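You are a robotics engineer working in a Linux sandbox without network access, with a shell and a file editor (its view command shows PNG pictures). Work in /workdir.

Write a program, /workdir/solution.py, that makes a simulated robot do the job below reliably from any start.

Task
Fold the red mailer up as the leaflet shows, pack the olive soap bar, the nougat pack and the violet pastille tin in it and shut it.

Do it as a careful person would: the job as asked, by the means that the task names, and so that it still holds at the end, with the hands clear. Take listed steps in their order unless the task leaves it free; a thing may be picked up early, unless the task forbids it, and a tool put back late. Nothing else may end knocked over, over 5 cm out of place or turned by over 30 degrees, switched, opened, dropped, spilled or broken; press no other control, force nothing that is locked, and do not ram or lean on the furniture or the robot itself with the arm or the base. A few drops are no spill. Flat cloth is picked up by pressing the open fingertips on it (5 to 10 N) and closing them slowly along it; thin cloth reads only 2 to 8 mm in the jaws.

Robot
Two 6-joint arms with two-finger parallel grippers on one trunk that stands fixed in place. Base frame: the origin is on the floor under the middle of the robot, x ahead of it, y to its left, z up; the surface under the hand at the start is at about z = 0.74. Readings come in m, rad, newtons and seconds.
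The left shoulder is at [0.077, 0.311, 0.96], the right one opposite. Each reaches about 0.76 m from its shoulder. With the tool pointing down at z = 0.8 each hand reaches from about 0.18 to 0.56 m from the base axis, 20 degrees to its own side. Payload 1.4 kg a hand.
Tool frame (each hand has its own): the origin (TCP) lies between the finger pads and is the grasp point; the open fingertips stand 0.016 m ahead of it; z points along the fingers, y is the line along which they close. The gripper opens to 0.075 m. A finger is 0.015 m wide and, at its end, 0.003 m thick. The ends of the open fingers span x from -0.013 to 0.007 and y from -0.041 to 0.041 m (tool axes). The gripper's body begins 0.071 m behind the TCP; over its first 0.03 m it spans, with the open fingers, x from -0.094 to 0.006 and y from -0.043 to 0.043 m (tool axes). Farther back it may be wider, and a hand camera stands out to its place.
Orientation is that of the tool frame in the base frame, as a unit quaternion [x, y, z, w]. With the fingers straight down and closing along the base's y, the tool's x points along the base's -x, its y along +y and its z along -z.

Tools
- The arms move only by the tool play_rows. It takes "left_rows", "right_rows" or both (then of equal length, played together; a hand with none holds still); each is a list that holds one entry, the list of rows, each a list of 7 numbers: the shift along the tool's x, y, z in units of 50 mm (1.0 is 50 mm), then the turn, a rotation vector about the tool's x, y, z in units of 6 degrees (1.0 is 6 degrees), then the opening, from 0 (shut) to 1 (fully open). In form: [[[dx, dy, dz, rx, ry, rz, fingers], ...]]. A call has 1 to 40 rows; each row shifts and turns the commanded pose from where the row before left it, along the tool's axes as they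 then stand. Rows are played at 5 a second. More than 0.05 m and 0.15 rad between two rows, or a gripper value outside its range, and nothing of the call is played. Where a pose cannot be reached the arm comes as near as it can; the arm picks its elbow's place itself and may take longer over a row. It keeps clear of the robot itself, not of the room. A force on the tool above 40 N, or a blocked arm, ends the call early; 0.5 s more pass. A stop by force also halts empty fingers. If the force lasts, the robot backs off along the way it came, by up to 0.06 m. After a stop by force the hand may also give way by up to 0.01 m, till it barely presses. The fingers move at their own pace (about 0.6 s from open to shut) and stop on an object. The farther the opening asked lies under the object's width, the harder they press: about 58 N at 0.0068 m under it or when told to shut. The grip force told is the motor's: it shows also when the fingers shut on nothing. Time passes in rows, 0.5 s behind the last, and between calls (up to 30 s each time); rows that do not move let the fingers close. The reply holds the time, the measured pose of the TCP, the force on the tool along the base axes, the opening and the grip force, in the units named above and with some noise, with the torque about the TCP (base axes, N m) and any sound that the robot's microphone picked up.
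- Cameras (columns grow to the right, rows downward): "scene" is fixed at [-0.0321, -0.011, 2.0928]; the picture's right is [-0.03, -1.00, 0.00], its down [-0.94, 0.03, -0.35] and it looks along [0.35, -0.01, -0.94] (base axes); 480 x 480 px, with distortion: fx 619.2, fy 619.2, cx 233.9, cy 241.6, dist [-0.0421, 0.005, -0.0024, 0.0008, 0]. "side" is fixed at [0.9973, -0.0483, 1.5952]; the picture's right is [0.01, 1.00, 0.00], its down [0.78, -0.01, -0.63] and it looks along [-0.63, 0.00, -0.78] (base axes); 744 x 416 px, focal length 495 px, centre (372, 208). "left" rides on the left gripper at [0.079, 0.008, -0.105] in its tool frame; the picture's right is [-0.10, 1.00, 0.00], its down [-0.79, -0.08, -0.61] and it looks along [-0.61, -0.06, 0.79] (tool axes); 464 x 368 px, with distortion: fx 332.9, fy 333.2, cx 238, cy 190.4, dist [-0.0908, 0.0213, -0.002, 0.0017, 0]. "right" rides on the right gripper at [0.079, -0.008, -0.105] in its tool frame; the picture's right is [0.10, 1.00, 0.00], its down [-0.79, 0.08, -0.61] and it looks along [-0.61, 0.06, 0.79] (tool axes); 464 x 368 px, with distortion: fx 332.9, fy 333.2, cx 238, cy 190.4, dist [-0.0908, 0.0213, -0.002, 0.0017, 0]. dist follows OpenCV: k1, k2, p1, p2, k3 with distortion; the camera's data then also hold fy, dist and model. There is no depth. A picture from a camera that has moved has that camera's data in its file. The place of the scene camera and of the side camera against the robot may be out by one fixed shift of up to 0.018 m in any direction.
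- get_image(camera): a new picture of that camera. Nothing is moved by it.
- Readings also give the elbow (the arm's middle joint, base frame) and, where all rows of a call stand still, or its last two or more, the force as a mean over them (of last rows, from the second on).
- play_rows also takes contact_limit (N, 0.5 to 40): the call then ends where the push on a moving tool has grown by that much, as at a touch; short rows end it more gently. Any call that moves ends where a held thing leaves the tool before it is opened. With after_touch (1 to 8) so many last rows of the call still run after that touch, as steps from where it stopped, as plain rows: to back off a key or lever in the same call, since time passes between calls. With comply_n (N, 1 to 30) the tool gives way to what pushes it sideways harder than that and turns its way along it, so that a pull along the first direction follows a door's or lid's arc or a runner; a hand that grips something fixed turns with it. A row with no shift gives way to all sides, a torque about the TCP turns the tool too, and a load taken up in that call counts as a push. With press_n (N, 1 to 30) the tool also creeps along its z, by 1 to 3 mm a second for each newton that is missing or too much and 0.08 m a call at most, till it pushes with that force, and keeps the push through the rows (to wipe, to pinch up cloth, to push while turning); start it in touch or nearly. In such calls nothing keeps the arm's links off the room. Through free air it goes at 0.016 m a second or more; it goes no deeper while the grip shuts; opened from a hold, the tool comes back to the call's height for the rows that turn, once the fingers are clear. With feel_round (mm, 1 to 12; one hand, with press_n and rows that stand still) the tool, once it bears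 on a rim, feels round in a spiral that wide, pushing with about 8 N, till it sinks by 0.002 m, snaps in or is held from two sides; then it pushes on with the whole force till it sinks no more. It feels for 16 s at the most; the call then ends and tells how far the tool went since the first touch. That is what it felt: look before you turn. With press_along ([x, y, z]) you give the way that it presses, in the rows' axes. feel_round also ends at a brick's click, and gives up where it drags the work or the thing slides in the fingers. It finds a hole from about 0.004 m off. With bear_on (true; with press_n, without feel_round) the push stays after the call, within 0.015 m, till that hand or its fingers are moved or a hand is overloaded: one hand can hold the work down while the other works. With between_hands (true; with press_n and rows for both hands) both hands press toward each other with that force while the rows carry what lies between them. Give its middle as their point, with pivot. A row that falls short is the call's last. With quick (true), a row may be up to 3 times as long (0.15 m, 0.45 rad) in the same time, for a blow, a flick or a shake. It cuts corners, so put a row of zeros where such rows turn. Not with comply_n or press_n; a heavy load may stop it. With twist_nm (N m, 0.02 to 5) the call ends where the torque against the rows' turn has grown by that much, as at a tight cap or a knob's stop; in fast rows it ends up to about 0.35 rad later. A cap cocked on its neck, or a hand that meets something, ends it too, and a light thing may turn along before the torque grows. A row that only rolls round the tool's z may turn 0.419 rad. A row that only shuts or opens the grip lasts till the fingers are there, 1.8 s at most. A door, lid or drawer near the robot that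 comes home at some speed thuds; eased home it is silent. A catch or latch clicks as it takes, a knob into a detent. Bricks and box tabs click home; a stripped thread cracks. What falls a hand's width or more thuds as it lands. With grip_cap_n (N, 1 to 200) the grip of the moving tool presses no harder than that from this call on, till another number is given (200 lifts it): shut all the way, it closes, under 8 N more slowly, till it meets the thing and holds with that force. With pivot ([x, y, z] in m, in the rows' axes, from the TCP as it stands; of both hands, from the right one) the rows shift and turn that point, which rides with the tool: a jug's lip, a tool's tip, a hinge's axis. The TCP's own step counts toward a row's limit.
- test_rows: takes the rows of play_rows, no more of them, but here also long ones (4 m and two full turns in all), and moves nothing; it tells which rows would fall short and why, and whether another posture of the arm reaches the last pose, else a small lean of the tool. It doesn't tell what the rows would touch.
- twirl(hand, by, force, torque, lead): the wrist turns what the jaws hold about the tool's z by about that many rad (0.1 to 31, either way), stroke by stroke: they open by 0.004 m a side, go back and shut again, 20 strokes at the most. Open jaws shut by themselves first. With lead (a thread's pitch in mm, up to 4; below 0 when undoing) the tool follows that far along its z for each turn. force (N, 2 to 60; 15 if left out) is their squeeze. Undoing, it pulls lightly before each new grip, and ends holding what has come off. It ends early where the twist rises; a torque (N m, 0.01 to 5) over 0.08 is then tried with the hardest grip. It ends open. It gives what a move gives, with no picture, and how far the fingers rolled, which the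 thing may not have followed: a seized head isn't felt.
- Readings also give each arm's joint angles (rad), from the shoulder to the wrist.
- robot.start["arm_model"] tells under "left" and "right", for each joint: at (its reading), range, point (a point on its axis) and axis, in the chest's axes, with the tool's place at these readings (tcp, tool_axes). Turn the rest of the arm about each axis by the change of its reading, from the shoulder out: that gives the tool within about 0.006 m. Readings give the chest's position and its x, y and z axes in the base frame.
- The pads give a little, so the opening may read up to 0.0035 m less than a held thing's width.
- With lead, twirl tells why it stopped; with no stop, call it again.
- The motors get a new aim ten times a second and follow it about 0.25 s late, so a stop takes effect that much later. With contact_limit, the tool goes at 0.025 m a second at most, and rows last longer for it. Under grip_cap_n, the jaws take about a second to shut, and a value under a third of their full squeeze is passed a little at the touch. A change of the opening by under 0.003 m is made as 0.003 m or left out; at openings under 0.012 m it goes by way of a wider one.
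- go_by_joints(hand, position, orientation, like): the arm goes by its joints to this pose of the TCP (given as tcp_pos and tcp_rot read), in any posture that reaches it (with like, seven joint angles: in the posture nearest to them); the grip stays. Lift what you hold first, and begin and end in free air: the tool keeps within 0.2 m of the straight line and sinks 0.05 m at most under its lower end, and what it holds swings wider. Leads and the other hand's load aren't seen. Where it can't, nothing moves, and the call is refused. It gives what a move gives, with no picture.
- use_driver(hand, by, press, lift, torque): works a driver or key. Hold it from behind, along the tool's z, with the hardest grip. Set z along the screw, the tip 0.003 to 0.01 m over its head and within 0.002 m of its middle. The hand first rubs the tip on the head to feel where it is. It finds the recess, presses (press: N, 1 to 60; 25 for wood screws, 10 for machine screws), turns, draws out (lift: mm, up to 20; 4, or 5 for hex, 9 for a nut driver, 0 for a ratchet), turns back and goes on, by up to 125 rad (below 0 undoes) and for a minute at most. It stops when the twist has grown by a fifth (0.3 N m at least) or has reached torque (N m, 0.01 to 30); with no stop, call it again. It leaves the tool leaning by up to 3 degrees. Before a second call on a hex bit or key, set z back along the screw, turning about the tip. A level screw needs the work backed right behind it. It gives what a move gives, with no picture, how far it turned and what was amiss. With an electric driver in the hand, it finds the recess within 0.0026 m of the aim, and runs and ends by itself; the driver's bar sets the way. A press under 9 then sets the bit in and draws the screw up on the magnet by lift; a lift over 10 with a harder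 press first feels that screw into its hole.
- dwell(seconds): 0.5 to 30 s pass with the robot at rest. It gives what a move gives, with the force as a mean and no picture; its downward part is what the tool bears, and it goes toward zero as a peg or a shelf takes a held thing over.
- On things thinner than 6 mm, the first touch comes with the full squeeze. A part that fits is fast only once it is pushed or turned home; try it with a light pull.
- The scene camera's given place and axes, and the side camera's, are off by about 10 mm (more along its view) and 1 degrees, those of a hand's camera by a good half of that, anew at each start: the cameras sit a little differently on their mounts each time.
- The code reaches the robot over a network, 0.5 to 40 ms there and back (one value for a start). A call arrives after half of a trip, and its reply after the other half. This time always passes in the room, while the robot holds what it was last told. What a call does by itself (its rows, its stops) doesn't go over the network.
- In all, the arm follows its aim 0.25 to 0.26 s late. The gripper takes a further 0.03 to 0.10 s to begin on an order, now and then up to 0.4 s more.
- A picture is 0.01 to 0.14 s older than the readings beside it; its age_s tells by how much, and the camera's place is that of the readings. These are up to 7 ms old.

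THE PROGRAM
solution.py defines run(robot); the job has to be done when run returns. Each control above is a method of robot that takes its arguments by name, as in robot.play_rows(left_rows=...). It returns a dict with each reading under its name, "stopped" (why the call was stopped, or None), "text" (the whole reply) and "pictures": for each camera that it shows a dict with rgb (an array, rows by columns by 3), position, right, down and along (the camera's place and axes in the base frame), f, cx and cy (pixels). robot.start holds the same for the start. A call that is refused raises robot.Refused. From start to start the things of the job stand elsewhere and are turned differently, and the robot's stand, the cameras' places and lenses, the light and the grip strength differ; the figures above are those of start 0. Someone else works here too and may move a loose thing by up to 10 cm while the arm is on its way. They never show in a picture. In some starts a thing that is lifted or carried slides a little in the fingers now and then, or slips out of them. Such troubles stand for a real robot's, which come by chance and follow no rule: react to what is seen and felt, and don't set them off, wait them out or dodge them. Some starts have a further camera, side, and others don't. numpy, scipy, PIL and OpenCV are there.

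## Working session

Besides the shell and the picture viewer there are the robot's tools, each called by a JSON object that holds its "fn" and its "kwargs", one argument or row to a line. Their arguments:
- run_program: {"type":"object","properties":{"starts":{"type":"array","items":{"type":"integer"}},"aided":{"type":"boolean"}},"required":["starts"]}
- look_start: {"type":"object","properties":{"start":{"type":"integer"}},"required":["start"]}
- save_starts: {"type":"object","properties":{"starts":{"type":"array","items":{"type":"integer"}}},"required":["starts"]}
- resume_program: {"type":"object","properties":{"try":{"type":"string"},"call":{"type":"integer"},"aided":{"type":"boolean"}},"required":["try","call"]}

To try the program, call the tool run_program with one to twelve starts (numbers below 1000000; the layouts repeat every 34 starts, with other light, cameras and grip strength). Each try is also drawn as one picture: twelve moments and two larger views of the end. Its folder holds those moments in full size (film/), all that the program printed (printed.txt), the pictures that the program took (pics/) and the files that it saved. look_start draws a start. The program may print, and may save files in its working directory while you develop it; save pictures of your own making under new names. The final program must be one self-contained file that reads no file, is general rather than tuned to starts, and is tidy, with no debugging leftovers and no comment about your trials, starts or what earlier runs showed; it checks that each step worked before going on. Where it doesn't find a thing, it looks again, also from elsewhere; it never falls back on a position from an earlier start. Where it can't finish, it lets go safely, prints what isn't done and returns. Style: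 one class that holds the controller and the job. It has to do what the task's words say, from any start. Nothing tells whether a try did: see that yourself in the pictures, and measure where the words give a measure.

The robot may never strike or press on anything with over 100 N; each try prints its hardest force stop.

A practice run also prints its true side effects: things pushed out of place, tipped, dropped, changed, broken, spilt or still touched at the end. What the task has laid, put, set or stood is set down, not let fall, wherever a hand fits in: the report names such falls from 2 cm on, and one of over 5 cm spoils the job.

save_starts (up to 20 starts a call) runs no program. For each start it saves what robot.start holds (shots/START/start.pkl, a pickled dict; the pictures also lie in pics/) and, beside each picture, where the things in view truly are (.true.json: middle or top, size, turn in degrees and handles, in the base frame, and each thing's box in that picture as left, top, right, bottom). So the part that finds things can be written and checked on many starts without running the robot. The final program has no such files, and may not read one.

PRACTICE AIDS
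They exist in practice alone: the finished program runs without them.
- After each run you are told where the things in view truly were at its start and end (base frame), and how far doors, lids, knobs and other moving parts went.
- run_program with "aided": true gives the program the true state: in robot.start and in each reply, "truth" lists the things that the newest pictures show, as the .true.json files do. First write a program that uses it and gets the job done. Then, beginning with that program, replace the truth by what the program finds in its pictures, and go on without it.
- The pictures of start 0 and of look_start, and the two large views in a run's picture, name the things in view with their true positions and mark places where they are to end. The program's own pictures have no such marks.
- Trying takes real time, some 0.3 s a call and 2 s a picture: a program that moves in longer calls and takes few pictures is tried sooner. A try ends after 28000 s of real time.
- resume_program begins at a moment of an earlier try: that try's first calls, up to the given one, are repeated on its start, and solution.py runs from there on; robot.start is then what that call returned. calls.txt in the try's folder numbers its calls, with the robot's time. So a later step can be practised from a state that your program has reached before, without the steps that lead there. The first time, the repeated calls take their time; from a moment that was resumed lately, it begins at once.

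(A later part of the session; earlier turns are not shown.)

{"fn": "run_program", "kwargs": {
  "starts": [6,2,15,14,18,4,8,28],
  "aided": true
}}

```text
start 6: the program ran to its end; ended at 1076 s after 556 calls; force stops 0; side effects: gift mailer front is still touched; picture: runs/074_start6/film.png
truly, at the start (base frame, m): red mailer middle [0.417, -0.08, 0.741], turned -90.0 degrees; olive soap bar middle [0.566, 0.16, 0.748], turned -23.0 degrees; red mailer inside top [0.421, -0.08, 0.743], turned -90.0 degrees; nougat pack middle [0.536, -0.344, 0.748], turned -64.0 degrees; violet pastille tin middle [0.382, 0.238, 0.748], turned -32.0 degrees; red mailer right front ear middle [0.333, -0.194, 0.741], turned to -0.0 degrees (shut 90.0, open 0.0); red mailer front wall middle [0.332, -0.08, 0.741], turned to 0.0 degrees (shut 90.0, open 0.0); red mailer left front ear middle [0.333, 0.034, 0.741], turned to -0.0 degrees (shut 90.0, open 0.0); red mailer right outer wall middle [0.417, -0.205, 0.741], turned to -0.0 degrees (shut 90.0, open 0.0); red mailer right wall top middle [0.417, -0.24, 0.741], turned to 0.0 degrees (shut 90.0, open 0.0); red mailer left wall top middle [0.417, 0.08, 0.741], turned to 0.0 degrees (shut 90.0, open 0.0); red mailer left inner wall middle [0.417, 0.114, 0.741], turned to 0.0 degrees (shut 90.0, open 0.0); red mailer left outer wall middle [0.417, 0.045, 0.741], turned to -0.0 degrees (shut 90.0, open 0.0); red mailer right inner wall middle [0.417, -0.274, 0.741], turned to 0.0 degrees (shut 90.0, open 0.0); red mailer right back ear middle [0.501, -0.194, 0.741], turned to 0.0 degrees (shut 90.0, open 0.0); red mailer back wall middle [0.503, -0.08, 0.741], turned to -0.0 degrees (shut 90.0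, open 0.0)
truly, at the end (base frame, m): red mailer middle [0.443, 0.125, 0.741], turned -101.0 degrees; olive soap bar middle [0.455, 0.174, 0.751], turned -102.0 degrees; violet pastille tin middle [0.412, 0.097, 0.751], turned -17.0 degrees; red mailer tuck flap middle [0.394, 0.135, 0.8], turned to 100.9 degrees (shut 90.0, open 0.0); red mailer front wall middle [0.39, 0.136, 0.773], turned to 89.6 degrees (shut 90.0, open 0.0); red mailer lid middle [0.445, 0.125, 0.816], turned to 75.9 degrees (shut 90.0, open 0.0); red mailer left wall top middle [0.461, 0.214, 0.804], turned to 93.8 degrees (shut 90.0, open 0.0); red mailer right front ear middle [0.396, 0.043, 0.772], turned to 89.5 degrees (shut 90.0, open 0.0); red mailer right lid wing middle [0.424, 0.045, 0.794], turned to 88.7 degrees (shut 90.0, open 0.0); red mailer left outer wall middle [0.461, 0.217, 0.773], turned to 89.6 degrees (shut 90.0, open 0.0); red mailer left lid wing middle [0.466, 0.227, 0.823], turned to -17.9 degrees (shut 90.0, open 0.0); red mailer right wall top middle [0.426, 0.037, 0.804], turned to 93.8 degrees (shut 90.0, open 0.0); red mailer right inner wall middle [0.427, 0.04, 0.773], turned to 85.5 degrees (shut 90.0, open 0.0); red mailer right outer wall middle [0.426, 0.033, 0.773], turned to 89.6 degrees (shut 90.0, open 0.0); red mailer back wall middle [0.496, 0.115, 0.773], turned to 91.0 degrees (shut 90.0, open 0.0); small tower leg middle [0.299, -0.414, 0.766], turned -90.0 degrees
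truly, parts that move: red mailer right front ear turns from 90 (shut) to 0 (open) degrees: -0 at the start, -17.6 to 139.1 on the way, 89.5 at the end; red mailer front wall turns from 90 (shut) to 0 (open) degrees: 0 at the start, -1.9 to 144.4 on the way, 89.6 at the end; red mailer left front ear turns from 90 (shut) to 0 (open) degrees: -0 at the start, -17.6 to 133.7 on the way, 89.5 at the end; red mailer right outer wall turns from 90 (shut) to 0 (open) degrees: -0 at the start, -0 to 90.4 on the way, 89.6 at the end; red mailer right wall top turns from 90 (shut) to 0 (open) degrees: 0 at the start, -0.1 to 94.9 on the way, 93.8 at the end; red mailer left wall top turns from 90 (shut) to 0 (open) degrees: 0 at the start, -0.2 to 98.2 on the way, 93.8 at the end; red mailer left inner wall turns from 90 (shut) to 0 (open) degrees: 0 at the start, 0 to 118.8 on the way, 85.6 at the end; red mailer left outer wall turns from 90 (shut) to 0 (open) degrees: -0 at the start, -0 to 90.4 on the way, 89.6 at the end
While shutting the lid: the mailer is no longer where it was
While shutting the lid: the left hand does not get to its place
While shutting the lid: the left hand does not get to its place
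While shutting the lid: the mailer is no longer where it was

start 2: the program ran to its end; ended at 1114 s after 574 calls; force stops 0; side effects: gift mailer lid is still touched; picture: runs/074_start2/film.png
truly, at the start (base frame, m): red mailer middle [0.31, -0.009, 0.741], turned -108.0 degrees; olive soap bar middle [0.616, 0.095, 0.748], turned 0.0 degrees; red mailer inside top [0.313, -0.01, 0.743], turned -108.0 degrees; nougat pack middle [0.494, -0.346, 0.748], turned 44.0 degrees; violet pastille tin middle [0.473, 0.099, 0.748], turned -156.0 degrees; red mailer right outer wall middle [0.271, -0.128, 0.741], turned to -0.0 degrees (shut 90.0, open 0.0); red mailer right back ear middle [0.354, -0.143, 0.741], turned to 0.0 degrees (shut 90.0, open 0.0); red mailer right wall top middle [0.26, -0.161, 0.741], turned to 0.0 degrees (shut 90.0, open 0.0); red mailer right inner wall middle [0.25, -0.193, 0.741], turned to 0.0 degrees (shut 90.0, open 0.0); red mailer right front ear middle [0.194, -0.091, 0.741], turned to -0.0 degrees (shut 90.0, open 0.0); red mailer back wall middle [0.391, -0.035, 0.741], turned to -0.0 degrees (shut 90.0, open 0.0); red mailer right lid wing middle [0.438, -0.161, 0.741], turned to 0.0 degrees (shut 90.0, open 0.0); red mailer front wall middle [0.229, 0.018, 0.741], turned to 0.0 degrees (shut 90.0, open 0.0); red mailer lid middle [0.471, -0.061, 0.741], turned to -0.0 degrees (shut 90.0, open 0.0); red mailer left back ear middle [0.425, 0.073, 0.741], turned to 0.0 degrees (shut 90.0, open 0.0); red mailer tuck flap middle [0.547, -0.086, 0.741], turned to -0.0 degrees (shut 90.0, open 0.0)
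truly, at the end (base frame, m): red mailer middle [0.538, -0.04, 0.741], turned -104.0 degrees; olive soap bar middle [0.538, 0.007, 0.751], turned 78.0 degrees; nougat pack middle [0.556, -0.082, 0.751], turned 165.0 degrees; violet pastille tin middle [0.505, -0.063, 0.751], turned -142.0 degrees; red mailer tuck flap middle [0.489, -0.028, 0.789], turned to 95.7 degrees (shut 90.0, open 0.0); red mailer front wall middle [0.485, -0.027, 0.773], turned to 89.9 degrees (shut 90.0, open 0.0); red mailer lid middle [0.54, -0.041, 0.811], turned to 83.1 degrees (shut 90.0, open 0.0); red mailer left wall top middle [0.56, 0.047, 0.804], turned to 91.2 degrees (shut 90.0, open 0.0); red mailer left lid wing middle [0.557, 0.039, 0.788], turned to 90.5 degrees (shut 90.0, open 0.0); red mailer left inner wall middle [0.559, 0.043, 0.773], turned to 88.2 degrees (shut 90.0, open 0.0); red mailer left outer wall middle [0.561, 0.05, 0.773], turned to 89.6 degrees (shut 90.0, open 0.0); red mailer back wall middle [0.59, -0.054, 0.773], turned to 90.0 degrees (shut 90.0, open 0.0); red mailer right lid wing middle [0.516, -0.12, 0.788], turned to 88.9 degrees (shut 90.0, open 0.0); red mailer right wall top middle [0.515, -0.128, 0.804], turned to 92.4 degrees (shut 90.0, open 0.0); red mailer right inner wall middle [0.516, -0.124, 0.773], turned to 87.0 degrees (shut 90.0, open 0.0); red mailer right outer wall middle [0.515, -0.131, 0.773], turned to 89.6 degrees (shut 90.0, open 0.0)
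truly, parts that move: red mailer right outer wall turns from 90 (shut) to 0 (open) degrees: -0 at the start, -0 to 90.4 on the way, 89.6 at the end; red mailer right back ear turns from 90 (shut) to 0 (open) degrees: 0 at the start, -18.2 to 136 on the way, 89.5 at the end; red mailer right wall top turns from 90 (shut) to 0 (open) degrees: 0 at the start, 0 to 94.1 on the way, 92.4 at the end; red mailer right inner wall turns from 90 (shut) to 0 (open) degrees: 0 at the start, 0 to 118.9 on the way, 87 at the end; red mailer right front ear turns from 90 (shut) to 0 (open) degrees: -0 at the start, -15.8 to 138.2 on the way, 89.5 at the end; red mailer back wall turns from 90 (shut) to 0 (open) degrees: -0 at the start, -0 to 144.3 on the way, 90 at the end; red mailer right lid wing turns from 90 (shut) to 0 (open) degrees: 0 at the start, 0 to 146.2 on the way, 88.9 at the end; red mailer front wall turns from 90 (shut) to 0 (open) degrees: 0 at the start, -2.8 to 143.8 on the way, 89.9 at the end
While shutting the lid: the left hand does not get to its place
While shutting the lid: the mailer is no longer where it was
While shutting the lid: the left hand does not get to its place
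While shutting the lid: stopped in row 1 (left hand): the arm was blocked (hand on something outside); the commanded pose is now the measured one

start 15: the program ran to its end; ended at 718 s after 363 calls; force stops 0; side effects: gift mailer front is still touched; picture: runs/074_start15/film.png
truly, at the start (base frame, m): red mailer middle [0.355, -0.054, 0.741], turned -61.0 degrees; olive soap bar middle [0.279, 0.228, 0.748], turned 19.0 degrees; red mailer inside top [0.358, -0.052, 0.743], turned -61.0 degrees; nougat pack middle [0.569, -0.164, 0.748], turned -170.0 degrees; violet pastille tin middle [0.601, 0.228, 0.748], turned 90.0 degrees; red mailer front wall middle [0.28, -0.095, 0.741], turned to 0.0 degrees (shut 90.0, open 0.0); red mailer right front ear middle [0.336, -0.194, 0.741], turned to -0.0 degrees (shut 90.0, open 0.0); red mailer right outer wall middle [0.415, -0.164, 0.741], turned to -0.0 degrees (shut 90.0, open 0.0); red mailer back wall middle [0.43, -0.013, 0.741], turned to -0.0 degrees (shut 90.0, open 0.0); red mailer left front ear middle [0.227, 0.005, 0.741], turned to -0.0 degrees (shut 90.0, open 0.0); red mailer right wall top middle [0.432, -0.194, 0.741], turned to 0.0 degrees (shut 90.0, open 0.0); red mailer left outer wall middle [0.295, 0.055, 0.741], turned to -0.0 degrees (shut 90.0, open 0.0); red mailer right back ear middle [0.483, -0.113, 0.741], turned to 0.0 degrees (shut 90.0, open 0.0); red mailer left inner wall middle [0.262, 0.116, 0.741], turned to 0.0 degrees (shut 90.0, open 0.0); red mailer left wall top middle [0.278, 0.086, 0.741], turned to 0.0 degrees (shut 90.0, open 0.0); red mailer right inner wall middle [0.448, -0.224, 0.741], turned to 0.0 degrees (shut 90.0, open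 0.0)
truly, at the end (base frame, m): red mailer middle [0.42, -0.044, 0.741], turned -86.0 degrees; olive soap bar middle [0.279, 0.228, 0.748], turned 19.0 degrees; red mailer inside top [0.424, -0.044, 0.743], turned -86.0 degrees; nougat pack middle [0.494, -0.317, 0.748], turned 91.0 degrees; violet pastille tin middle [0.601, 0.228, 0.748], turned 90.0 degrees; red mailer right front ear middle [0.396, -0.136, 0.772], turned to 89.5 degrees (shut 90.0, open 0.0); red mailer right wall top middle [0.427, -0.134, 0.804], turned to 93.8 degrees (shut 90.0, open 0.0); red mailer right inner wall middle [0.426, -0.13, 0.773], turned to 85.6 degrees (shut 90.0, open 0.0); red mailer front wall middle [0.366, -0.048, 0.773], turned to 89.9 degrees (shut 90.0, open 0.0); red mailer right outer wall middle [0.427, -0.138, 0.773], turned to 89.6 degrees (shut 90.0, open 0.0); red mailer right back ear middle [0.457, -0.132, 0.772], turned to 89.5 degrees (shut 90.0, open 0.0); red mailer left inner wall middle [0.407, 0.141, 0.771], turned to -0.4 degrees (shut 90.0, open 0.0); red mailer left lid wing middle [0.469, 0.065, 0.857], turned to 0.1 degrees (shut 90.0, open 0.0); red mailer left wall top middle [0.409, 0.114, 0.751], turned to 31.3 degrees (shut 90.0, open 0.0); red mailer back wall middle [0.475, -0.04, 0.773], turned to 88.9 degrees (shut 90.0, open 0.0); red mailer left front ear middle [0.383, 0.049, 0.772], turned to 77.2 degrees (shut 90.0, open 0.0)
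truly, parts that move: red mailer front wall turns from 90 (shut) to 0 (open) degrees: 0 at the start, -0.8 to 146.2 on the way, 89.9 at the end; red mailer right front ear turns from 90 (shut) to 0 (open) degrees: -0 at the start, -22.4 to 135.9 on the way, 89.5 at the end; red mailer right outer wall turns from 90 (shut) to 0 (open) degrees: -0 at the start, -0 to 90.4 on the way, 89.6 at the end; red mailer back wall turns from 90 (shut) to 0 (open) degrees: -0 at the start, -0 to 144.2 on the way, 88.9 at the end; red mailer left front ear turns from 90 (shut) to 0 (open) degrees: -0 at the start, -22.4 to 130.8 on the way, 77.2 at the end; red mailer right wall top turns from 90 (shut) to 0 (open) degrees: 0 at the start, 0 to 94.9 on the way, 93.8 at the end; red mailer left outer wall turns from 90 (shut) to 0 (open) degrees: -0 at the start, -0 to 6.4 on the way, 5.1 at the end; red mailer right back ear turns from 90 (shut) to 0 (open) degrees: 0 at the start, -17.8 to 137.2 on the way, 89.5 at the end
While locking the left wall: the left side panel slid off the finger
While locking the left wall: the left side panel slid off the finger
While locking the left wall: the left side panel slid off the finger
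While locking the left wall: the left side panel slid off the finger

start 14: the program ran to its end; ended at 263 s after 177 calls; force stops 0; side effects: none; picture: runs/074_start14/film.png
truly, at the start (base frame, m): red mailer middle [0.531, -0.176, 0.741], turned 76.0 degrees; olive soap bar middle [0.439, 0.082, 0.748], turned 155.0 degrees; red mailer inside top [0.527, -0.175, 0.743], turned 76.0 degrees; nougat pack middle [0.414, -0.389, 0.748], turned 52.0 degrees; violet pastille tin middle [0.537, 0.171, 0.748], turned 47.0 degrees; red mailer left lid wing middle [0.341, -0.238, 0.741], turned to 0.0 degrees (shut 90.0, open 0.0); red mailer lid middle [0.366, -0.136, 0.741], turned to -0.0 degrees (shut 90.0, open 0.0); red mailer left back ear middle [0.423, -0.267, 0.741], turned to 0.0 degrees (shut 90.0, open 0.0); red mailer tuck flap middle [0.288, -0.117, 0.741], turned to -0.0 degrees (shut 90.0, open 0.0); red mailer back wall middle [0.448, -0.156, 0.741], turned to -0.0 degrees (shut 90.0, open 0.0); red mailer left outer wall middle [0.502, -0.298, 0.741], turned to -0.0 degrees (shut 90.0, open 0.0); red mailer right lid wing middle [0.391, -0.034, 0.741], turned to 0.0 degrees (shut 90.0, open 0.0); red mailer left wall top middle [0.493, -0.331, 0.741], turned to 0.0 degrees (shut 90.0, open 0.0); red mailer left inner wall middle [0.485, -0.365, 0.741], turned to 0.0 degrees (shut 90.0, open 0.0); red mailer right back ear middle [0.476, -0.046, 0.741], turned to 0.0 degrees (shut 90.0, open 0.0); small tower leg middle [0.349, -0.464, 0.766], turned -90.0 degrees
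truly, at the end (base frame, m): red mailer middle [0.472, -0.073, 0.742], turned 93.0 degrees; olive soap bar middle [0.674, -0.379, 0.748], turned 90.0 degrees; red mailer inside top [0.468, -0.073, 0.743], turned 93.0 degrees; nougat pack middle [0.414, -0.389, 0.748], turned 52.0 degrees; violet pastille tin middle [0.586, 0.203, 0.749], turned 43.0 degrees; red mailer right back ear middle [0.381, 0.036, 0.742], turned to 0.0 degrees (shut 90.0, open 0.0); red mailer right wall top middle [0.462, 0.087, 0.742], turned to 0.2 degrees (shut 90.0, open 0.0); red mailer right outer wall middle [0.464, 0.052, 0.742], turned to 0.0 degrees (shut 90.0, open 0.0); red mailer right inner wall middle [0.46, 0.121, 0.742], turned to 0.0 degrees (shut 90.0, open 0.0); red mailer right lid wing middle [0.296, 0.022, 0.742], turned to 0.1 degrees (shut 90.0, open 0.0); red mailer back wall middle [0.386, -0.078, 0.742], turned to 0.0 degrees (shut 90.0, open 0.0); red mailer right front ear middle [0.549, 0.046, 0.742], turned to 0.0 degrees (shut 90.0, open 0.0); red mailer lid middle [0.302, -0.083, 0.742], turned to -0.0 degrees (shut 90.0, open 0.0); small tower leg middle [0.349, -0.464, 0.766], turned -90.0 degrees; red mailer tuck flap middle [0.222, -0.088, 0.741], turned to 0.0 degrees (shut 90.0, open 0.0); red mailer front wall middle [0.557, -0.068, 0.742], turned to 0.0 degrees (shut 90.0, open 0.0)
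truly, parts that move: red mailer left lid wing turns from 90 (shut) to 0 (open) degrees: 0 at the start, 0 to 0.1 on the way, 0.1 at the end; red mailer lid turns from 90 (shut) to 0 (open) degrees: -0 at the start, -0 to -0 on the way, -0 at the end; red mailer left back ear turns from 90 (shut) to 0 (open) degrees: 0 at the start, 0 to 0.1 on the way, 0.1 at the end; red mailer tuck flap turns from 90 (shut) to 0 (open) degrees: -0 at the start, -0 to -0 on the way, 0 at the end; red mailer back wall turns from 90 (shut) to 0 (open) degrees: -0 at the start, -0 to -0 on the way, 0 at the end; red mailer left outer wall turns from 90 (shut) to 0 (open) degrees: -0 at the start, -0 to -0 on the way, 0 at the end; red mailer right lid wing turns from 90 (shut) to 0 (open) degrees: 0 at the start, 0 to 0.1 on the way, 0.1 at the end; red mailer left wall top turns from 90 (shut) to 0 (open) degrees: 0 at the start, 0 to 0.2 on the way, 0.2 at the end
While moving the soap bar aside: the soap bar is no longer where it was
While raising the front wall: the front edge slid off the finger
While raising the front wall: the front wall is not in the jaws
While raising the front wall: the mailer is no longer where it was

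start 18: the program ran to its end; ended at 1172 s after 589 calls; force stops 0; side effects: tw arch3 tipped; tw arch3 was pushed out of place; picture: runs/074_start18/film.png
truly, at the start (base frame, m): red mailer middle [0.465, 0.078, 0.741], turned -95.0 degrees; olive soap bar middle [0.739, 0.255, 0.748], turned -54.0 degrees; red mailer inside top [0.469, 0.078, 0.743], turned -95.0 degrees; nougat pack middle [0.687, -0.244, 0.748], turned -126.0 degrees; violet pastille tin middle [0.607, 0.303, 0.748], turned 111.0 degrees; red mailer right front ear middle [0.371, -0.027, 0.741], turned to -0.0 degrees (shut 90.0, open 0.0); red mailer left front ear middle [0.392, 0.199, 0.741], turned to -0.0 degrees (shut 90.0, open 0.0); red mailer left inner wall middle [0.483, 0.272, 0.741], turned to 0.0 degrees (shut 90.0, open 0.0); red mailer left wall top middle [0.48, 0.238, 0.741], turned to 0.0 degrees (shut 90.0, open 0.0); red mailer right inner wall middle [0.448, -0.115, 0.741], turned to 0.0 degrees (shut 90.0, open 0.0); red mailer right wall top middle [0.451, -0.081, 0.741], turned to 0.0 degrees (shut 90.0, open 0.0); red mailer left outer wall middle [0.477, 0.203, 0.741], turned to -0.0 degrees (shut 90.0, open 0.0); red mailer right outer wall middle [0.454, -0.046, 0.741], turned to -0.0 degrees (shut 90.0, open 0.0); red mailer front wall middle [0.38, 0.086, 0.741], turned to -0.0 degrees (shut 90.0, open 0.0); red mailer left back ear middle [0.559, 0.184, 0.741], turned to 0.0 degrees (shut 90.0, open 0.0); red mailer right back ear middle [0.539, -0.043, 0.741], turned to 0.0 degrees (shut 90.0, open 0.0)
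truly, at the end (base frame, m): red mailer middle [0.431, 0.057, 0.742], turned -77.0 degrees; olive soap bar middle [0.422, 0.099, 0.752], turned -77.0 degrees; red mailer inside top [0.435, 0.058, 0.743], turned -77.0 degrees; violet pastille tin middle [0.419, 0.024, 0.752], turned 118.0 degrees; small tower leg middle [0.449, -0.446, 0.766], turned 0.0 degrees; small tower leg middle [0.449, -0.503, 0.766], turned -90.0 degrees; small tower leg middle [0.455, -0.383, 0.766], turned 90.0 degrees; small tower leg middle [0.449, -0.314, 0.766], turned -90.0 degrees; tower arch middle [0.518, -0.42, 0.762], turned -90.0 degrees; narrow tower shaft middle [0.49, -0.56, 0.761], turned -90.0 degrees; red mailer left lid wing middle [0.414, 0.161, 0.827], turned to -8.1 degrees (shut 90.0, open 0.0); red mailer left wall top middle [0.411, 0.145, 0.804], turned to 94.9 degrees (shut 90.0, open 0.0); tower arch middle [0.537, -0.343, 0.746], turned -89.0 degrees; red mailer left outer wall middle [0.41, 0.148, 0.773], turned to 89.6 degrees (shut 90.0, open 0.0); tower arch middle [0.57, -0.42, 0.762], turned -90.0 degrees; tower arch middle [0.57, -0.335, 0.762], turned -90.0 degrees
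truly, parts that move: red mailer right front ear turns from 90 (shut) to 0 (open) degrees: -0 at the start, -20.8 to 137.1 on the way, 89.5 at the end; red mailer left front ear turns from 90 (shut) to 0 (open) degrees: -0 at the start, -20.8 to 138.3 on the way, 89.5 at the end; red mailer left inner wall turns from 90 (shut) to 0 (open) degrees: 0 at the start, 0 to 115.5 on the way, 85.4 at the end; red mailer left wall top turns from 90 (shut) to 0 (open) degrees: 0 at the start, -0.2 to 98.2 on the way, 94.9 at the end; red mailer right inner wall turns from 90 (shut) to 0 (open) degrees: 0 at the start, 0 to 115.8 on the way, 85.9 at the end; red mailer right wall top turns from 90 (shut) to 0 (open) degrees: 0 at the start, 0 to 94.8 on the way, 93.5 at the end; red mailer left outer wall turns from 90 (shut) to 0 (open) degrees: -0 at the start, -0 to 90.4 on the way, 89.6 at the end; red mailer right outer wall turns from 90 (shut) to 0 (open) degrees: -0 at the start, -2.1 to 90.4 on the way, 89.6 at the end
While packing the nougat pack: the nougat pack is no longer where it was
The mailer is folded, packed and shut.

start 4: the program ran to its end; ended at 626 s after 329 calls; force stops 0; side effects: gift mailer right side is still touched; gift mailer right inner is still touched; picture: runs/074_start4/film.png
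truly, at the start (base frame, m): red mailer middle [0.475, 0.09, 0.741], turned -124.0 degrees; olive soap bar middle [0.657, 0.277, 0.748], turned -162.0 degrees; red mailer inside top [0.478, 0.088, 0.743], turned -124.0 degrees; nougat pack middle [0.532, -0.177, 0.748], turned -119.0 degrees; violet pastille tin middle [0.443, 0.3, 0.748], turned 115.0 degrees; red mailer right inner wall middle [0.367, -0.071, 0.741], turned to 0.0 degrees (shut 90.0, open 0.0); red mailer right wall top middle [0.386, -0.043, 0.741], turned to 0.0 degrees (shut 90.0, open 0.0); red mailer right front ear middle [0.342, 0.043, 0.741], turned to -0.0 degrees (shut 90.0, open 0.0); red mailer right outer wall middle [0.405, -0.014, 0.741], turned to -0.0 degrees (shut 90.0, open 0.0); red mailer front wall middle [0.404, 0.138, 0.741], turned to 0.0 degrees (shut 90.0, open 0.0); red mailer left front ear middle [0.468, 0.232, 0.741], turned to -0.0 degrees (shut 90.0, open 0.0); red mailer right back ear middle [0.482, -0.051, 0.741], turned to 0.0 degrees (shut 90.0, open 0.0); red mailer left outer wall middle [0.544, 0.194, 0.741], turned to -0.0 degrees (shut 90.0, open 0.0); small tower leg middle [0.349, -0.314, 0.766], turned -90.0 degrees; red mailer left wall top middle [0.564, 0.223, 0.741], turned to 0.0 degrees (shut 90.0, open 0.0); red mailer left inner wall middle [0.583, 0.252, 0.741], turned to 0.0 degrees (shut 90.0, open 0.0)
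truly, at the end (base frame, m): red mailer middle [0.232, -0.433, 0.838], turned -66.0 degrees; olive soap bar middle [0.641, 0.327, 0.748], turned -111.0 degrees; red mailer inside top [0.236, -0.431, 0.838], turned -66.0 degrees; nougat pack middle [0.403, -0.237, 0.748], turned -103.0 degrees; violet pastille tin middle [0.336, 0.346, 0.749], turned 90.0 degrees; red mailer right inner wall middle [0.256, -0.439, 0.981], turned to 91.0 degrees (shut 90.0, open 0.0); red mailer right wall top middle [0.258, -0.469, 0.99], turned to 25.0 degrees (shut 90.0, open 0.0); red mailer right outer wall middle [0.253, -0.468, 0.956], turned to 17.1 degrees (shut 90.0, open 0.0); red mailer right front ear middle [0.216, -0.437, 0.941], turned to 82.2 degrees (shut 90.0, open 0.0); red mailer right back ear middle [0.284, -0.433, 0.93], turned to 82.6 degrees (shut 90.0, open 0.0); red mailer right lid wing middle [0.325, -0.361, 0.964], turned to 1.4 degrees (shut 90.0, open 0.0); red mailer front wall middle [0.178, -0.406, 0.858], turned to 86.2 degrees (shut 90.0, open 0.0); red mailer back wall middle [0.292, -0.402, 0.84], turned to 79.5 degrees (shut 90.0, open 0.0); red mailer lid middle [0.309, -0.324, 0.867], turned to 0.8 degrees (shut 90.0, open 0.0); red mailer tuck flap middle [0.324, -0.25, 0.893], turned to 0.0 degrees (shut 90.0, open 0.0); red mailer left back ear middle [0.254, -0.366, 0.758], turned to 79.5 degrees (shut 90.0, open 0.0)
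truly, parts that move: red mailer right inner wall turns from 90 (shut) to 0 (open) degrees: 0 at the start, 0 to 119.8 on the way, 91 at the end; red mailer right wall top turns from 90 (shut) to 0 (open) degrees: 0 at the start, 0 to 74.2 on the way, 25 at the end; red mailer right front ear turns from 90 (shut) to 0 (open) degrees: -0 at the start, -23.1 to 138 on the way, 82.2 at the end; red mailer right outer wall turns from 90 (shut) to 0 (open) degrees: -0 at the start, -0 to 90.4 on the way, 17.1 at the end; red mailer front wall turns from 90 (shut) to 0 (open) degrees: 0 at the start, -1.9 to 146.5 on the way, 86.2 at the end; red mailer left front ear turns from 90 (shut) to 0 (open) degrees: -0 at the start, -23.1 to 139.6 on the way, 72.5 at the end; red mailer right back ear turns from 90 (shut) to 0 (open) degrees: 0 at the start, -14.6 to 140.8 on the way, 82.6 at the end; red mailer left outer wall turns from 90 (shut) to 0 (open) degrees: -0 at the start, -0 to 7.2 on the way, 7.2 at the end
While locking the right wall: the mailer is out of reach
While locking the right wall: the mailer is out of reach
While locking the right wall: the mailer is out of reach
While locking the right wall: the mailer is out of reach

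start 8: the program ran to its end; ended at 1255 s after 602 calls; force stops 0; side effects: none; picture: runs/074_start8/film.png
truly, at the start (base frame, m): red mailer middle [0.438, 0.067, 0.741], turned -75.0 degrees; olive soap bar middle [0.661, 0.248, 0.748], turned -31.0 degrees; red mailer inside top [0.442, 0.068, 0.743], turned -75.0 degrees; nougat pack middle [0.634, -0.177, 0.748], turned -128.0 degrees; violet pastille tin middle [0.373, 0.347, 0.748], turned 143.0 degrees; red mailer left front ear middle [0.328, 0.156, 0.741], turned to -0.0 degrees (shut 90.0, open 0.0); red mailer left wall top middle [0.397, 0.222, 0.741], turned to 0.0 degrees (shut 90.0, open 0.0); red mailer left outer wall middle [0.406, 0.188, 0.741], turned to -0.0 degrees (shut 90.0, open 0.0); red mailer left inner wall middle [0.389, 0.255, 0.741], turned to 0.0 degrees (shut 90.0, open 0.0); red mailer left back ear middle [0.49, 0.199, 0.741], turned to 0.0 degrees (shut 90.0, open 0.0); red mailer front wall middle [0.355, 0.046, 0.741], turned to 0.0 degrees (shut 90.0, open 0.0); red mailer right front ear middle [0.385, -0.064, 0.741], turned to -0.0 degrees (shut 90.0, open 0.0); red mailer back wall middle [0.521, 0.089, 0.741], turned to -0.0 degrees (shut 90.0, open 0.0); red mailer left lid wing middle [0.575, 0.212, 0.741], turned to 0.0 degrees (shut 90.0, open 0.0); red mailer right outer wall middle [0.469, -0.054, 0.741], turned to -0.0 degrees (shut 90.0, open 0.0); red mailer right wall top middle [0.478, -0.087, 0.741], turned to 0.0 degrees (shut 90.0, open 0.0)
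truly, at the end (base frame, m): red mailer middle [0.411, 0.002, 0.741], turned -87.0 degrees; olive soap bar middle [0.408, 0.05, 0.751], turned -86.0 degrees; red mailer inside top [0.415, 0.002, 0.743], turned -87.0 degrees; nougat pack middle [0.442, -0.031, 0.751], turned 3.0 degrees; violet pastille tin middle [0.386, -0.029, 0.751], turned 160.0 degrees; small tower leg middle [0.355, -0.433, 0.766], turned 90.0 degrees; small tower leg middle [0.349, -0.496, 0.766], turned 0.0 degrees; small tower leg middle [0.349, -0.364, 0.766], turned -90.0 degrees; small tower leg middle [0.349, -0.553, 0.766], turned -90.0 degrees; tower arch middle [0.418, -0.47, 0.762], turned -90.0 degrees; tower arch middle [0.418, -0.385, 0.762], turned -90.0 degrees; tower arch middle [0.47, -0.47, 0.762], turned -90.0 degrees; tower arch middle [0.47, -0.385, 0.762], turned -90.0 degrees; narrow tower shaft middle [0.39, -0.61, 0.761], turned -90.0 degrees; large tower leg middle [0.537, -0.467, 0.773], turned -90.0 degrees; large tower leg middle [0.547, -0.381, 0.773], turned 180.0 degrees
truly, parts that move: red mailer left front ear turns from 90 (shut) to 0 (open) degrees: -0 at the start, -20.2 to 135.7 on the way, 89.5 at the end; red mailer left wall top turns from 90 (shut) to 0 (open) degrees: 0 at the start, -0.1 to 98.1 on the way, 92.6 at the end; red mailer left outer wall turns from 90 (shut) to 0 (open) degrees: -0 at the start, -0 to 90.4 on the way, 89.6 at the end; red mailer left inner wall turns from 90 (shut) to 0 (open) degrees: 0 at the start, 0 to 114.5 on the way, 86.8 at the end; red mailer left back ear turns from 90 (shut) to 0 (open) degrees: 0 at the start, -19.9 to 131.5 on the way, 89.5 at the end; red mailer front wall turns from 90 (shut) to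 0 (open) degrees: 0 at the start, -3.2 to 145.4 on the way, 89.9 at the end; red mailer right front ear turns from 90 (shut) to 0 (open) degrees: -0 at the start, -20.2 to 138.8 on the way, 89.5 at the end; red mailer back wall turns from 90 (shut) to 0 (open) degrees: -0 at the start, -0 to 145 on the way, 89.8 at the end
While finding the blank: the cameras do not agree on the blank
While finding the blank: the cameras do not agree on the blank
While finding the blank: the cameras do not agree on the blank
The mailer is folded, packed and shut.

start 28: the program ran to its end; ended at 1015 s after 502 calls; force stops 0; side effects: none; picture: runs/074_start28/film.png
truly, at the start (base frame, m): red mailer middle [0.485, -0.128, 0.741], turned -112.0 degrees; olive soap bar middle [0.676, 0.065, 0.748], turned 102.0 degrees; red mailer inside top [0.488, -0.13, 0.743], turned -112.0 degrees; nougat pack middle [0.516, -0.387, 0.748], turned -93.0 degrees; violet pastille tin middle [0.418, 0.167, 0.748], turned 115.0 degrees; red mailer right front ear middle [0.364, -0.202, 0.741], turned to -0.0 degrees (shut 90.0, open 0.0); red mailer front wall middle [0.406, -0.096, 0.741], turned to 0.0 degrees (shut 90.0, open 0.0); red mailer right outer wall middle [0.437, -0.244, 0.741], turned to -0.0 degrees (shut 90.0, open 0.0); red mailer right wall top middle [0.424, -0.276, 0.741], turned to 0.0 degrees (shut 90.0, open 0.0); red mailer right inner wall middle [0.411, -0.308, 0.741], turned to 0.0 degrees (shut 90.0, open 0.0); red mailer left front ear middle [0.45, 0.009, 0.741], turned to -0.0 degrees (shut 90.0, open 0.0); red mailer right back ear middle [0.519, -0.265, 0.741], turned to 0.0 degrees (shut 90.0, open 0.0); red mailer back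 wall middle [0.564, -0.161, 0.741], turned to -0.0 degrees (shut 90.0, open 0.0); red mailer left outer wall middle [0.532, -0.013, 0.741], turned to -0.0 degrees (shut 90.0, open 0.0); small tower leg middle [0.399, -0.464, 0.766], turned -90.0 degrees; red mailer left wall top middle [0.545, 0.02, 0.741], turned to 0.0 degrees (shut 90.0, open 0.0)
truly, at the end (base frame, m): red mailer middle [0.395, -0.014, 0.741], turned -87.0 degrees; olive soap bar middle [0.386, 0.031, 0.751], turned 93.0 degrees; red mailer inside top [0.399, -0.014, 0.743], turned -87.0 degrees; nougat pack middle [0.424, -0.045, 0.751], turned 4.0 degrees; violet pastille tin middle [0.369, -0.043, 0.751], turned 107.0 degrees; small tower leg middle [0.399, -0.464, 0.766], turned -90.0 degrees; small tower leg middle [0.405, -0.533, 0.766], turned 90.0 degrees; small tower leg middle [0.399, -0.596, 0.766], turned 0.0 degrees; tower arch middle [0.468, -0.485, 0.762], turned -90.0 degrees; tower arch middle [0.468, -0.57, 0.762], turned -90.0 degrees; small tower leg middle [0.399, -0.653, 0.766], turned -90.0 degrees; tower arch middle [0.52, -0.485, 0.762], turned -90.0 degrees; tower arch middle [0.52, -0.57, 0.762], turned -90.0 degrees; red mailer left wall top middle [0.39, 0.076, 0.804], turned to 91.1 degrees (shut 90.0, open 0.0); narrow tower shaft middle [0.44, -0.71, 0.761], turned -90.0 degrees; red mailer right wall top middle [0.4, -0.104, 0.804], turned to 90.5 degrees (shut 90.0, open 0.0)
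truly, parts that move: red mailer right front ear turns from 90 (shut) to 0 (open) degrees: -0 at the start, -15 to 133.7 on the way, 89.5 at the end; red mailer front wall turns from 90 (shut) to 0 (open) degrees: 0 at the start, -4.9 to 143.6 on the way, 89.9 at the end; red mailer right outer wall turns from 90 (shut) to 0 (open) degrees: -0 at the start, -2.1 to 90.4 on the way, 89.6 at the end; red mailer right wall top turns from 90 (shut) to 0 (open) degrees: 0 at the start, -0.1 to 96.1 on the way, 90.5 at the end; red mailer right inner wall turns from 90 (shut) to 0 (open) degrees: 0 at the start, -0.1 to 118.2 on the way, 88.9 at the end; red mailer left front ear turns from 90 (shut) to 0 (open) degrees: -0 at the start, -15 to 139.9 on the way, 89.5 at the end; red mailer right back ear turns from 90 (shut) to 0 (open) degrees: 0 at the start, -18.3 to 142.6 on the way, 89.5 at the end; red mailer back wall turns from 90 (shut) to 0 (open) degrees: -0 at the start, -0 to 144.4 on the way, 90.1 at the end
While shutting the lid: the left hand does not get to its place
The mailer is folded, packed and shut.
```

```bash
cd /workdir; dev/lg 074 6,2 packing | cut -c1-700
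```

```text
== 074_start2
#327 16 packing soap bar | = B(412 -100 11) LT=92 LI=88 | = B(399 -95 -0) d(-1 -5 -0) | = B(399 -95 -0) | = B(399 -95 -0) | o soap ssl e(-2 -1 1) in [-1 48 11] -1 t0
#369 17 packing pastille tin | o past l e(-1 -5 -0) | = B(399 -95 -0) | = B(399 -95 -1) | o past ssl e(-1 -3 0) in [-24 -25 12] -37 t0
#394 18 packing nougat pack | = B(398 -95 -1) | = B(399 -95 -0) | o noug ssr e(0 -2 -0) in [32 -29 11] -90 t0
#422 19 folding left wing | = B(398 -94 -1) | = B(401 -98 3) d(-9 2 -1) | = B(402 -99 4) lid=?/0 LW=?/85
#441 20 folding right wing | = B(402 -100 4) e(-2 -3 0) LW=91/85 | = B(401 -93 -7) d(-9 -3 1) | = B(402 -93 -9) e(-3 -3 -1) lid=?/1 RW=87
#464 21 folding tuck flap | = B(402 -93 -8) e(-3 -3 0) | = B(404 -92 3) d(-6 -2 -1) | = B(404 -92 3) | = B(405 -93 3) lid=?/3 flap=?/80
#492 22 shutting lid | = B(406 -93 3) flap=80 LW=91/81 | = B(404 -90 4) lid=?/76 flap=?/93
#506 23 shutting lid
#512 !! While shutting the lid: the left hand does not get to its place | ~ STOP [('left', 'row 15: joint 4 at its end (1 is at the shoulder')] | = B(394 -39 7) d(-10 51 2)
#521 24 shutting lid | = B(462 -34 -4) d(68 6 -11) lid=74 flap=102 LW=90/81
#529 !! While shutting the lid: the mailer is no longer where it was | = B(465 -34 -5) 
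#536 25 shutting lid | = B(465 -34 -4) lid=79/65 flap=99/88 RW=89/79 | = B(493 -32 -7) d(28 2 -2) lid=?/77 flap=?/86
#552 26 shutting lid
#558 !! While shutting the lid: the left hand does not get to its place | = B(492 -2 -10) d(-2 30 -3)
#566 27 shutting lid | ~ STOP stopped in row 1 (left hand): the arm was blocked (hand on something outside); the commanded pose is now the m []
#572 !! While shutting the lid: stopped in row 1 (left hand): the arm was blocked (hand on something outside); the commanded pose is now the measured one | ABORT mishaps | clock 1114 real 1631 cpu 74
== 074_start6
#315 15 packing soap bar | = B(450 -28 7) LT=93 LI=86/90 | = B(379 -10 -8) d(9 -0 0) | = B(379 -10 -8) | = B(379 -10 -8) | o soap ssl e(-1 2 -0) in [-2 47 11] -0 t0
#354 16 packing pastille tin | o past l e(1 -4 0) | = B(379 -10 -8) | = B(379 -10 -8) | o past ssl e(-3 -0 -0) in [-24 -26 12] 88 t0
#382 17 packing nougat pack | = B(379 -10 -8) | = B(380 -10 -7) | o noug ssr e(-1 -2 -1) in [31 -32 11] -90 t0
#409 18 folding left wing | = B(380 -9 -7) | = B(402 -48 4) d(-8 2 -0) | = B(406 -50 3) lid=?/-3 LW=?/126
#429 19 folding right wing | = B(405 -49 2) LW=46/126 | = B(390 -47 -6) d(-0 -7 -2) LW=46/127 | = B(390 -46 -5) lid=?/-4 RW=?/83
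#450 20 folding tuck flap | = B(389 -45 -6) LW=46/127 | = B(405 -48 3) d(-5 2 -1) | = B(405 -48 3) LW=46/128 RW=84 | = B(406 -50 4) lid=?/-2 flap=?/77
#475 21 shutting lid | = B(406 -50 4) flap=78 LW=46/127 | ~ STOP stopped in row 5 (left hand): the held thing left the tool; the commanded pose is now the measured one [] | = B(416 57 6) d(10 107 3) lid=?/15 flap=?/85
#491 22 shutting lid | = B(416 57 6) lid=17 flap=86 LW=35/127 | = B(392 60 9) d(-24 3 3) lid=?/69 flap=?/99
#506 23 shutting lid | = B(380 67 9) d(-12 7 -1) lid=90/70 flap=90/98 LW=-32/127 RW=89/83
#514 !! While shutting the lid: the mailer is no longer where it was | = B(357 77 6) d(-23 10 -3)
#522 24 shutting lid
#528 !! While shutting the lid: the left hand does not get to its place | = B(398 104 2) d(42 27 -4)
#535 25 shutting lid
#541 !! While shutting the lid: the left hand does not get to its place | ~ STOP [('left', 'row 13: joint 4 at its end (1 is at the shoulder')] | = B(383 132 3) d(-15 28 1) LW=-20
#549 26 shutting lid | = B(443 126 -11) d(60 -6 -14) lid=76/72 flap=101
#554 !! While shutting the lid: the mailer is no longer where it was | ABORT mishaps | clock 1076 real 1605 cpu 76
```

```bash
cd /workdir && dev/lg 074 18,8,28 'locking right' | cut -c1-600
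```

```text
== 074_start18
#205 13 locking right wall | = B(442 75 -0) | = B(451 67 -12) | = B(452 67 -12) RFE=86 RO=49 | ~ STOP stopped in row 2 (right hand): the held thing left the tool; the commanded pose is now the measured one [] | ~ SOUND click, click | = B(451 67 -11) back=88 RFE=90 RBE=90 RO=90 RT=80/90 RI=99/90 | = B(452 65 -11) RO=?/90 RT=?/90 RI=?/90
#256 14 locking left wall | = B(453 67 -11) e(1 -0 1) RT=94/90 RI=86/90 | = B(462 29 18) d(2 9 2) e(2 1 1) | = B(463 27 19) e(3 -1 2) LO=48 | ~ STOP stopped in row 2 (left hand): the held thing left the tool; the commanded pose is now the measured one [] | ~ SOUND click, click | = B(460 26 17) LFE=90 LBE=90 LO=90 LT=86 LI=93 | = B(461 28 17) e(2 1 1) LI=?/90
#305 15 packing soap bar | = B(460 30 16) e(1 3 0) | = B(449 55 -0) d(9 -5 -0) e(2 -1 -0)
#328 16 packing soap bar | o soap l e(-2 5 -1)
#347 17 packing soap bar | = B(448 54 -0) e(1 -2 -0) | = B(449 54 -0) e(2 -2 -0) | o soap ssl e(-2 2 -1) in [0 46 11] -1 t0
#373 18 packing pastille tin | = B(449 56 -0) e(2 -0 -0) | = B(449 55 -0) e(2 -1 -0) | o past ssl e(-3 -0 -0) in [-20 -27 12] 15 t0
#400 19 packing nougat pack | o noug r e(-0 -5 -0)
#423 20 packing nougat pack
#427 !! While packing the nougat pack: the nougat pack is no longer where it was | = B(449 55 -0) e(2 -1 -0)
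#435 21 packing nougat pack | = B(449 54 -0) e(2 -2 -0) | = B(454 55 2) d(5 1 2) e(2 -1 -0) | o noug ssr e(2 -1 -3) in [29 -25 20] -90 t11
#461 22 folding left wing | = B(453 58 2) e(1 2 -0) | = B(442 37 5) d(2 7 1) e(1 2 1) | = B(440 34 5) e(2 0 0) lid=?/8 LW=23/79
#484 23 folding right wing | = B(439 33 5) e(1 -1 -0) lid=4 LW=23/78 | = B(442 55 -5) e(-0 -3 0) LW=23/79 | = B(442 59 -4) lid=?/2 LW=23/81 RW=?/15
#508 24 folding right wing | = B(442 58 -4) LW=23/82 | = B(444 58 -4) LW=23/81 | = B(446 61 -3) e(1 -1 -0) lid=?/-3 LW=23/83 RW=?/50
#527 25 folding right wing | = B(445 60 -3) lid=-3 LW=23/84 | = B(447 60 -3) d(7 -0 1) LW=23/83 | = B(447 61 -4) e(2 -1 0) lid=?/-3 LW=23/84 RW=?/91
#547 26 folding tuck flap | = B(444 63 -5) RW=88 | = B(453 56 7) d(3 6 -1) e(3 2 0) LW=23/82 | = B(453 56 7) e(3 2 -0) LW=23/83 | = B(455 55 7) e(4 1 -0) lid=?/0 flap=?/74 LW=23/82
#576 27 shutting lid | = B(454 55 7) e(3 1 -0) flap=76/73 LW=23/82 | = B(431 56 13) d(-24 1 6) lid=?/98 flap=?/77 LT=95/90 LI=85/90 LW=-8/82
#589 28 END
#589 !! The mailer is folded, packed and shut. | clock 1172 real 1823 cpu 83
== 074_start28
#222 14 locking right wall | = B(411 -45 -0) | = B(442 -41 -16) d(-8 -1 0) | = B(442 -41 -16) RFE=86 RO=42/46 RT=19/1 | ~ STOP stopped in row 2 (right hand): the held thing left the tool; the commanded pose is now the measured one [] | ~ SOUND click, click | = B(444 -41 -16) back=88 RBE=90 RO=90 RT=80/90 RI=100/90 | = B(444 -41 -16) RT=91 RI=?/90
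#270 15 locking left wall | = B(445 -40 -16) RI=89 | = B(429 -105 9) d(-1 5 1) | = B(430 -106 8) LO=48 | ~ STOP stopped in row 2 (left hand): the held thing left the tool; the commanded pose is now the measured one [] | ~ SOUND click, click | = B(435 -105 7) d(6 2 -1) e(1 0 -1) LFE=90 LBE=90 LO=90 LT=83/90 LI=96/90 | = B(431 -106 8) LO=?/90 LT=?/90 LI=?/90
#321 16 packing soap bar | = B(432 -107 8) LT=91 LI=88 | = B(405 -85 0) d(5 -5 0) | = B(405 -85 -0) | = B(405 -85 -0) | o soap ssl e(-3 -1 -1) in [-2 48 11] -1 t0
#354 17 packing pastille tin | = B(405 -85 -0) | = B(405 -85 -0) | o past ssl e(-3 -2 0) in [-22 -26 12] 14 t0
#380 18 packing nougat pack | = B(405 -85 -0) | = B(405 -85 0) | o noug ssr e(-2 -2 0) in [31 -29 11] -89 t0
#406 19 folding left wing | = B(405 -85 0) | = B(406 -97 5) | = B(406 -98 4) lid=?/1 LW=?/83
#426 20 folding right wing | = B(408 -98 4) LW=87/83 | = B(404 -90 -7) d(-6 0 1) e(-4 -3 1) | = B(405 -89 -8) lid=?/1 RW=86
#445 21 folding tuck flap | = B(404 -90 -7) | = B(402 -97 3) | = B(402 -96 3) | = B(403 -99 3) lid=?/3 flap=82/77
#474 22 shutting lid | = B(403 -99 3) | = B(398 -96 4) lid=?/78 flap=99/92
#485 23 shutting lid
#491 !! While shutting the lid: the left hand does not get to its place | ~ STOP [('left', 'row 13: joint 4 at its end (1 is at the shoulder')] | ~ STOP [('left', 'row 1: joint 4 at its end (1 is at the shoulder')] | ~ STOP [('left', 'row 1: joint 4 at its end (1 is at the shoulder')] | = B(393 -13 4) d(-5 82 0) LW=89/80
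#502 24 END
#502 !! The mailer is folded, packed and shut. | clock 1015 real 1527 cpu 73
== 074_start8
#316 18 locking right wall | = B(411 34 -0) | = B(421 28 -12) d(-9 -2 0) | = B(421 28 -11) RFE=87/82 RO=49/45 | ~ STOP stopped in row 2 (right hand): the held thing left the tool; the commanded pose is now the measured one [] | ~ SOUND click, click | = B(423 30 -12) e(-5 3 -1) back=88 RBE=90 RO=90 RT=88 RI=91 | = B(429 25 -11) d(7 -4 1) e(2 -1 -0) RO=?/90 RT=?/90 RI=?/90
#363 19 locking left wall | = B(426 28 -11) RT=93 RI=86/90 | = B(421 -6 12) d(-9 4 -0) e(-6 0 -1) | = B(421 -5 12) e(-6 1 -1) LO=46/53 LT=14/1 | ~ STOP stopped in row 2 (left hand): the held thing left the tool; the commanded pose is now the measured one [] | ~ SOUND click, click | = B(426 -8 12) d(5 -3 0) e(-5 -1 -0) LFE=90 LBE=90 LO=90 LT=85/90 LI=94/90 | = B(427 -8 12) LO=?/90 LT=93 LI=?/90
#413 20 packing soap bar | = B(426 -8 12) e(-5 -1 -0) LI=86/90 | = B(384 24 -9) d(4 -6 -1) | o soap l e(-2 6 -0) | = B(384 23 -8) | = B(385 24 -9) | o soap ssl e(-3 2 0) in [1 47 11] -0 t0
#452 21 packing pastille tin | = B(385 24 -9) | = B(384 24 -9) | o past ssl e(-4 -1 -0) in [-24 -29 12] 67 t0
#481 22 packing nougat pack | = B(384 24 -9) | = B(385 24 -9) | o noug ssr e(-2 1 -0) in [31 -35 11] 90 t0
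#507 23 folding left wing | = B(385 25 -9) | = B(398 20 3) e(1 3 -1) | = B(401 19 3) e(3 2 -1) lid=?/1 LW=90
#526 24 folding right wing | = B(397 18 4) | = B(407 3 -2) | = B(412 2 -3) d(6 -1 -0) e(2 0 0) lid=?/2 RW=?/53
#546 25 folding right wing | = B(411 1 -1) e(1 -1 2) | = B(412 0 -2) e(1 -1 1) | = B(413 2 -4) e(2 1 0) lid=?/1 RW=?/86
#565 26 folding tuck flap | = B(411 1 -2) e(0 0 2) RW=90/86 | = B(418 2 3) d(8 2 -1) e(4 1 0) | = B(413 1 4) | = B(417 2 3) e(4 1 0) lid=?/3 flap=?/72
#591 27 shutting lid | = B(412 1 4) d(-6 -1 0) flap=79/71 | = B(410 2 3) d(-7 -0 -0) lid=?/107 flap=?/90
#602 28 END
#602 !! The mailer is folded, packed and shut. | clock 1255 real 1834 cpu 124
```

```bash
cd /workdir && ls runs/074_start8/pics | tail -5; ls runs/074_start8/film | head -20; cat dev/mont.py
```

```text
631_side.png
638_scene.json
638_scene.png
639_side.json
639_side.png
00_0s.png
01_168s.png
02_397s.png
03_578s.png
04_775s.png
05_861s.png
06_940s.png
07_1017s.png
08_1112s.png
09_1163s.png
10_1217s.png
11_1255s.png
import sys,glob,os,cv2,numpy as np
# usage: mont.py run cols scale [patterns]
run=sorted(glob.glob('/workdir/runs/*'+sys.argv[1]+'*'))[-1] if sys.argv[1]!='-' else sorted(glob.glob('/workdir/runs/*'))[-1]
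cols=int(sys.argv[2]); sc=float(sys.argv[3]); fs=[]
for p in sys.argv[4:] or ['*']:
    crop=None
    if ':' in p: p,c=p.split(':'); crop=[int(x) for x in c.split(',')]
    fs+=[(f,crop) for f in sorted(glob.glob(run+'/pics/*'+p+'*.png')) if not os.path.basename(f).startswith('000') or '000' in p]
ims=[]
for f,c in fs:
    im=cv2.imread(f)
    if c: im=im[c[1]:c[3],c[0]:c[2]]
    im=cv2.resize(im,None,fx=sc,fy=sc,interpolation=cv2.INTER_CUBIC if sc>1 else cv2.INTER_AREA)
    cv2.putText(im,os.path.basename(f)[:-4],(3,14),0,.5,(0,255,255),1); ims.append(im)
H=max(i.shape[0] for i in ims); W=max(i.shape[1] for i in ims); rows=-(-len(ims)//cols)
out=np.zeros((rows*H,cols*W,3),'u1')
for k,i in enumerate(ims): out[k//cols*H:k//cols*H+i.shape[0],k%cols*W:k%cols*W+i.shape[1]]=i
cv2.imwrite('/workdir/tmp/m.png',out); print(run,len(ims),out.shape)
```

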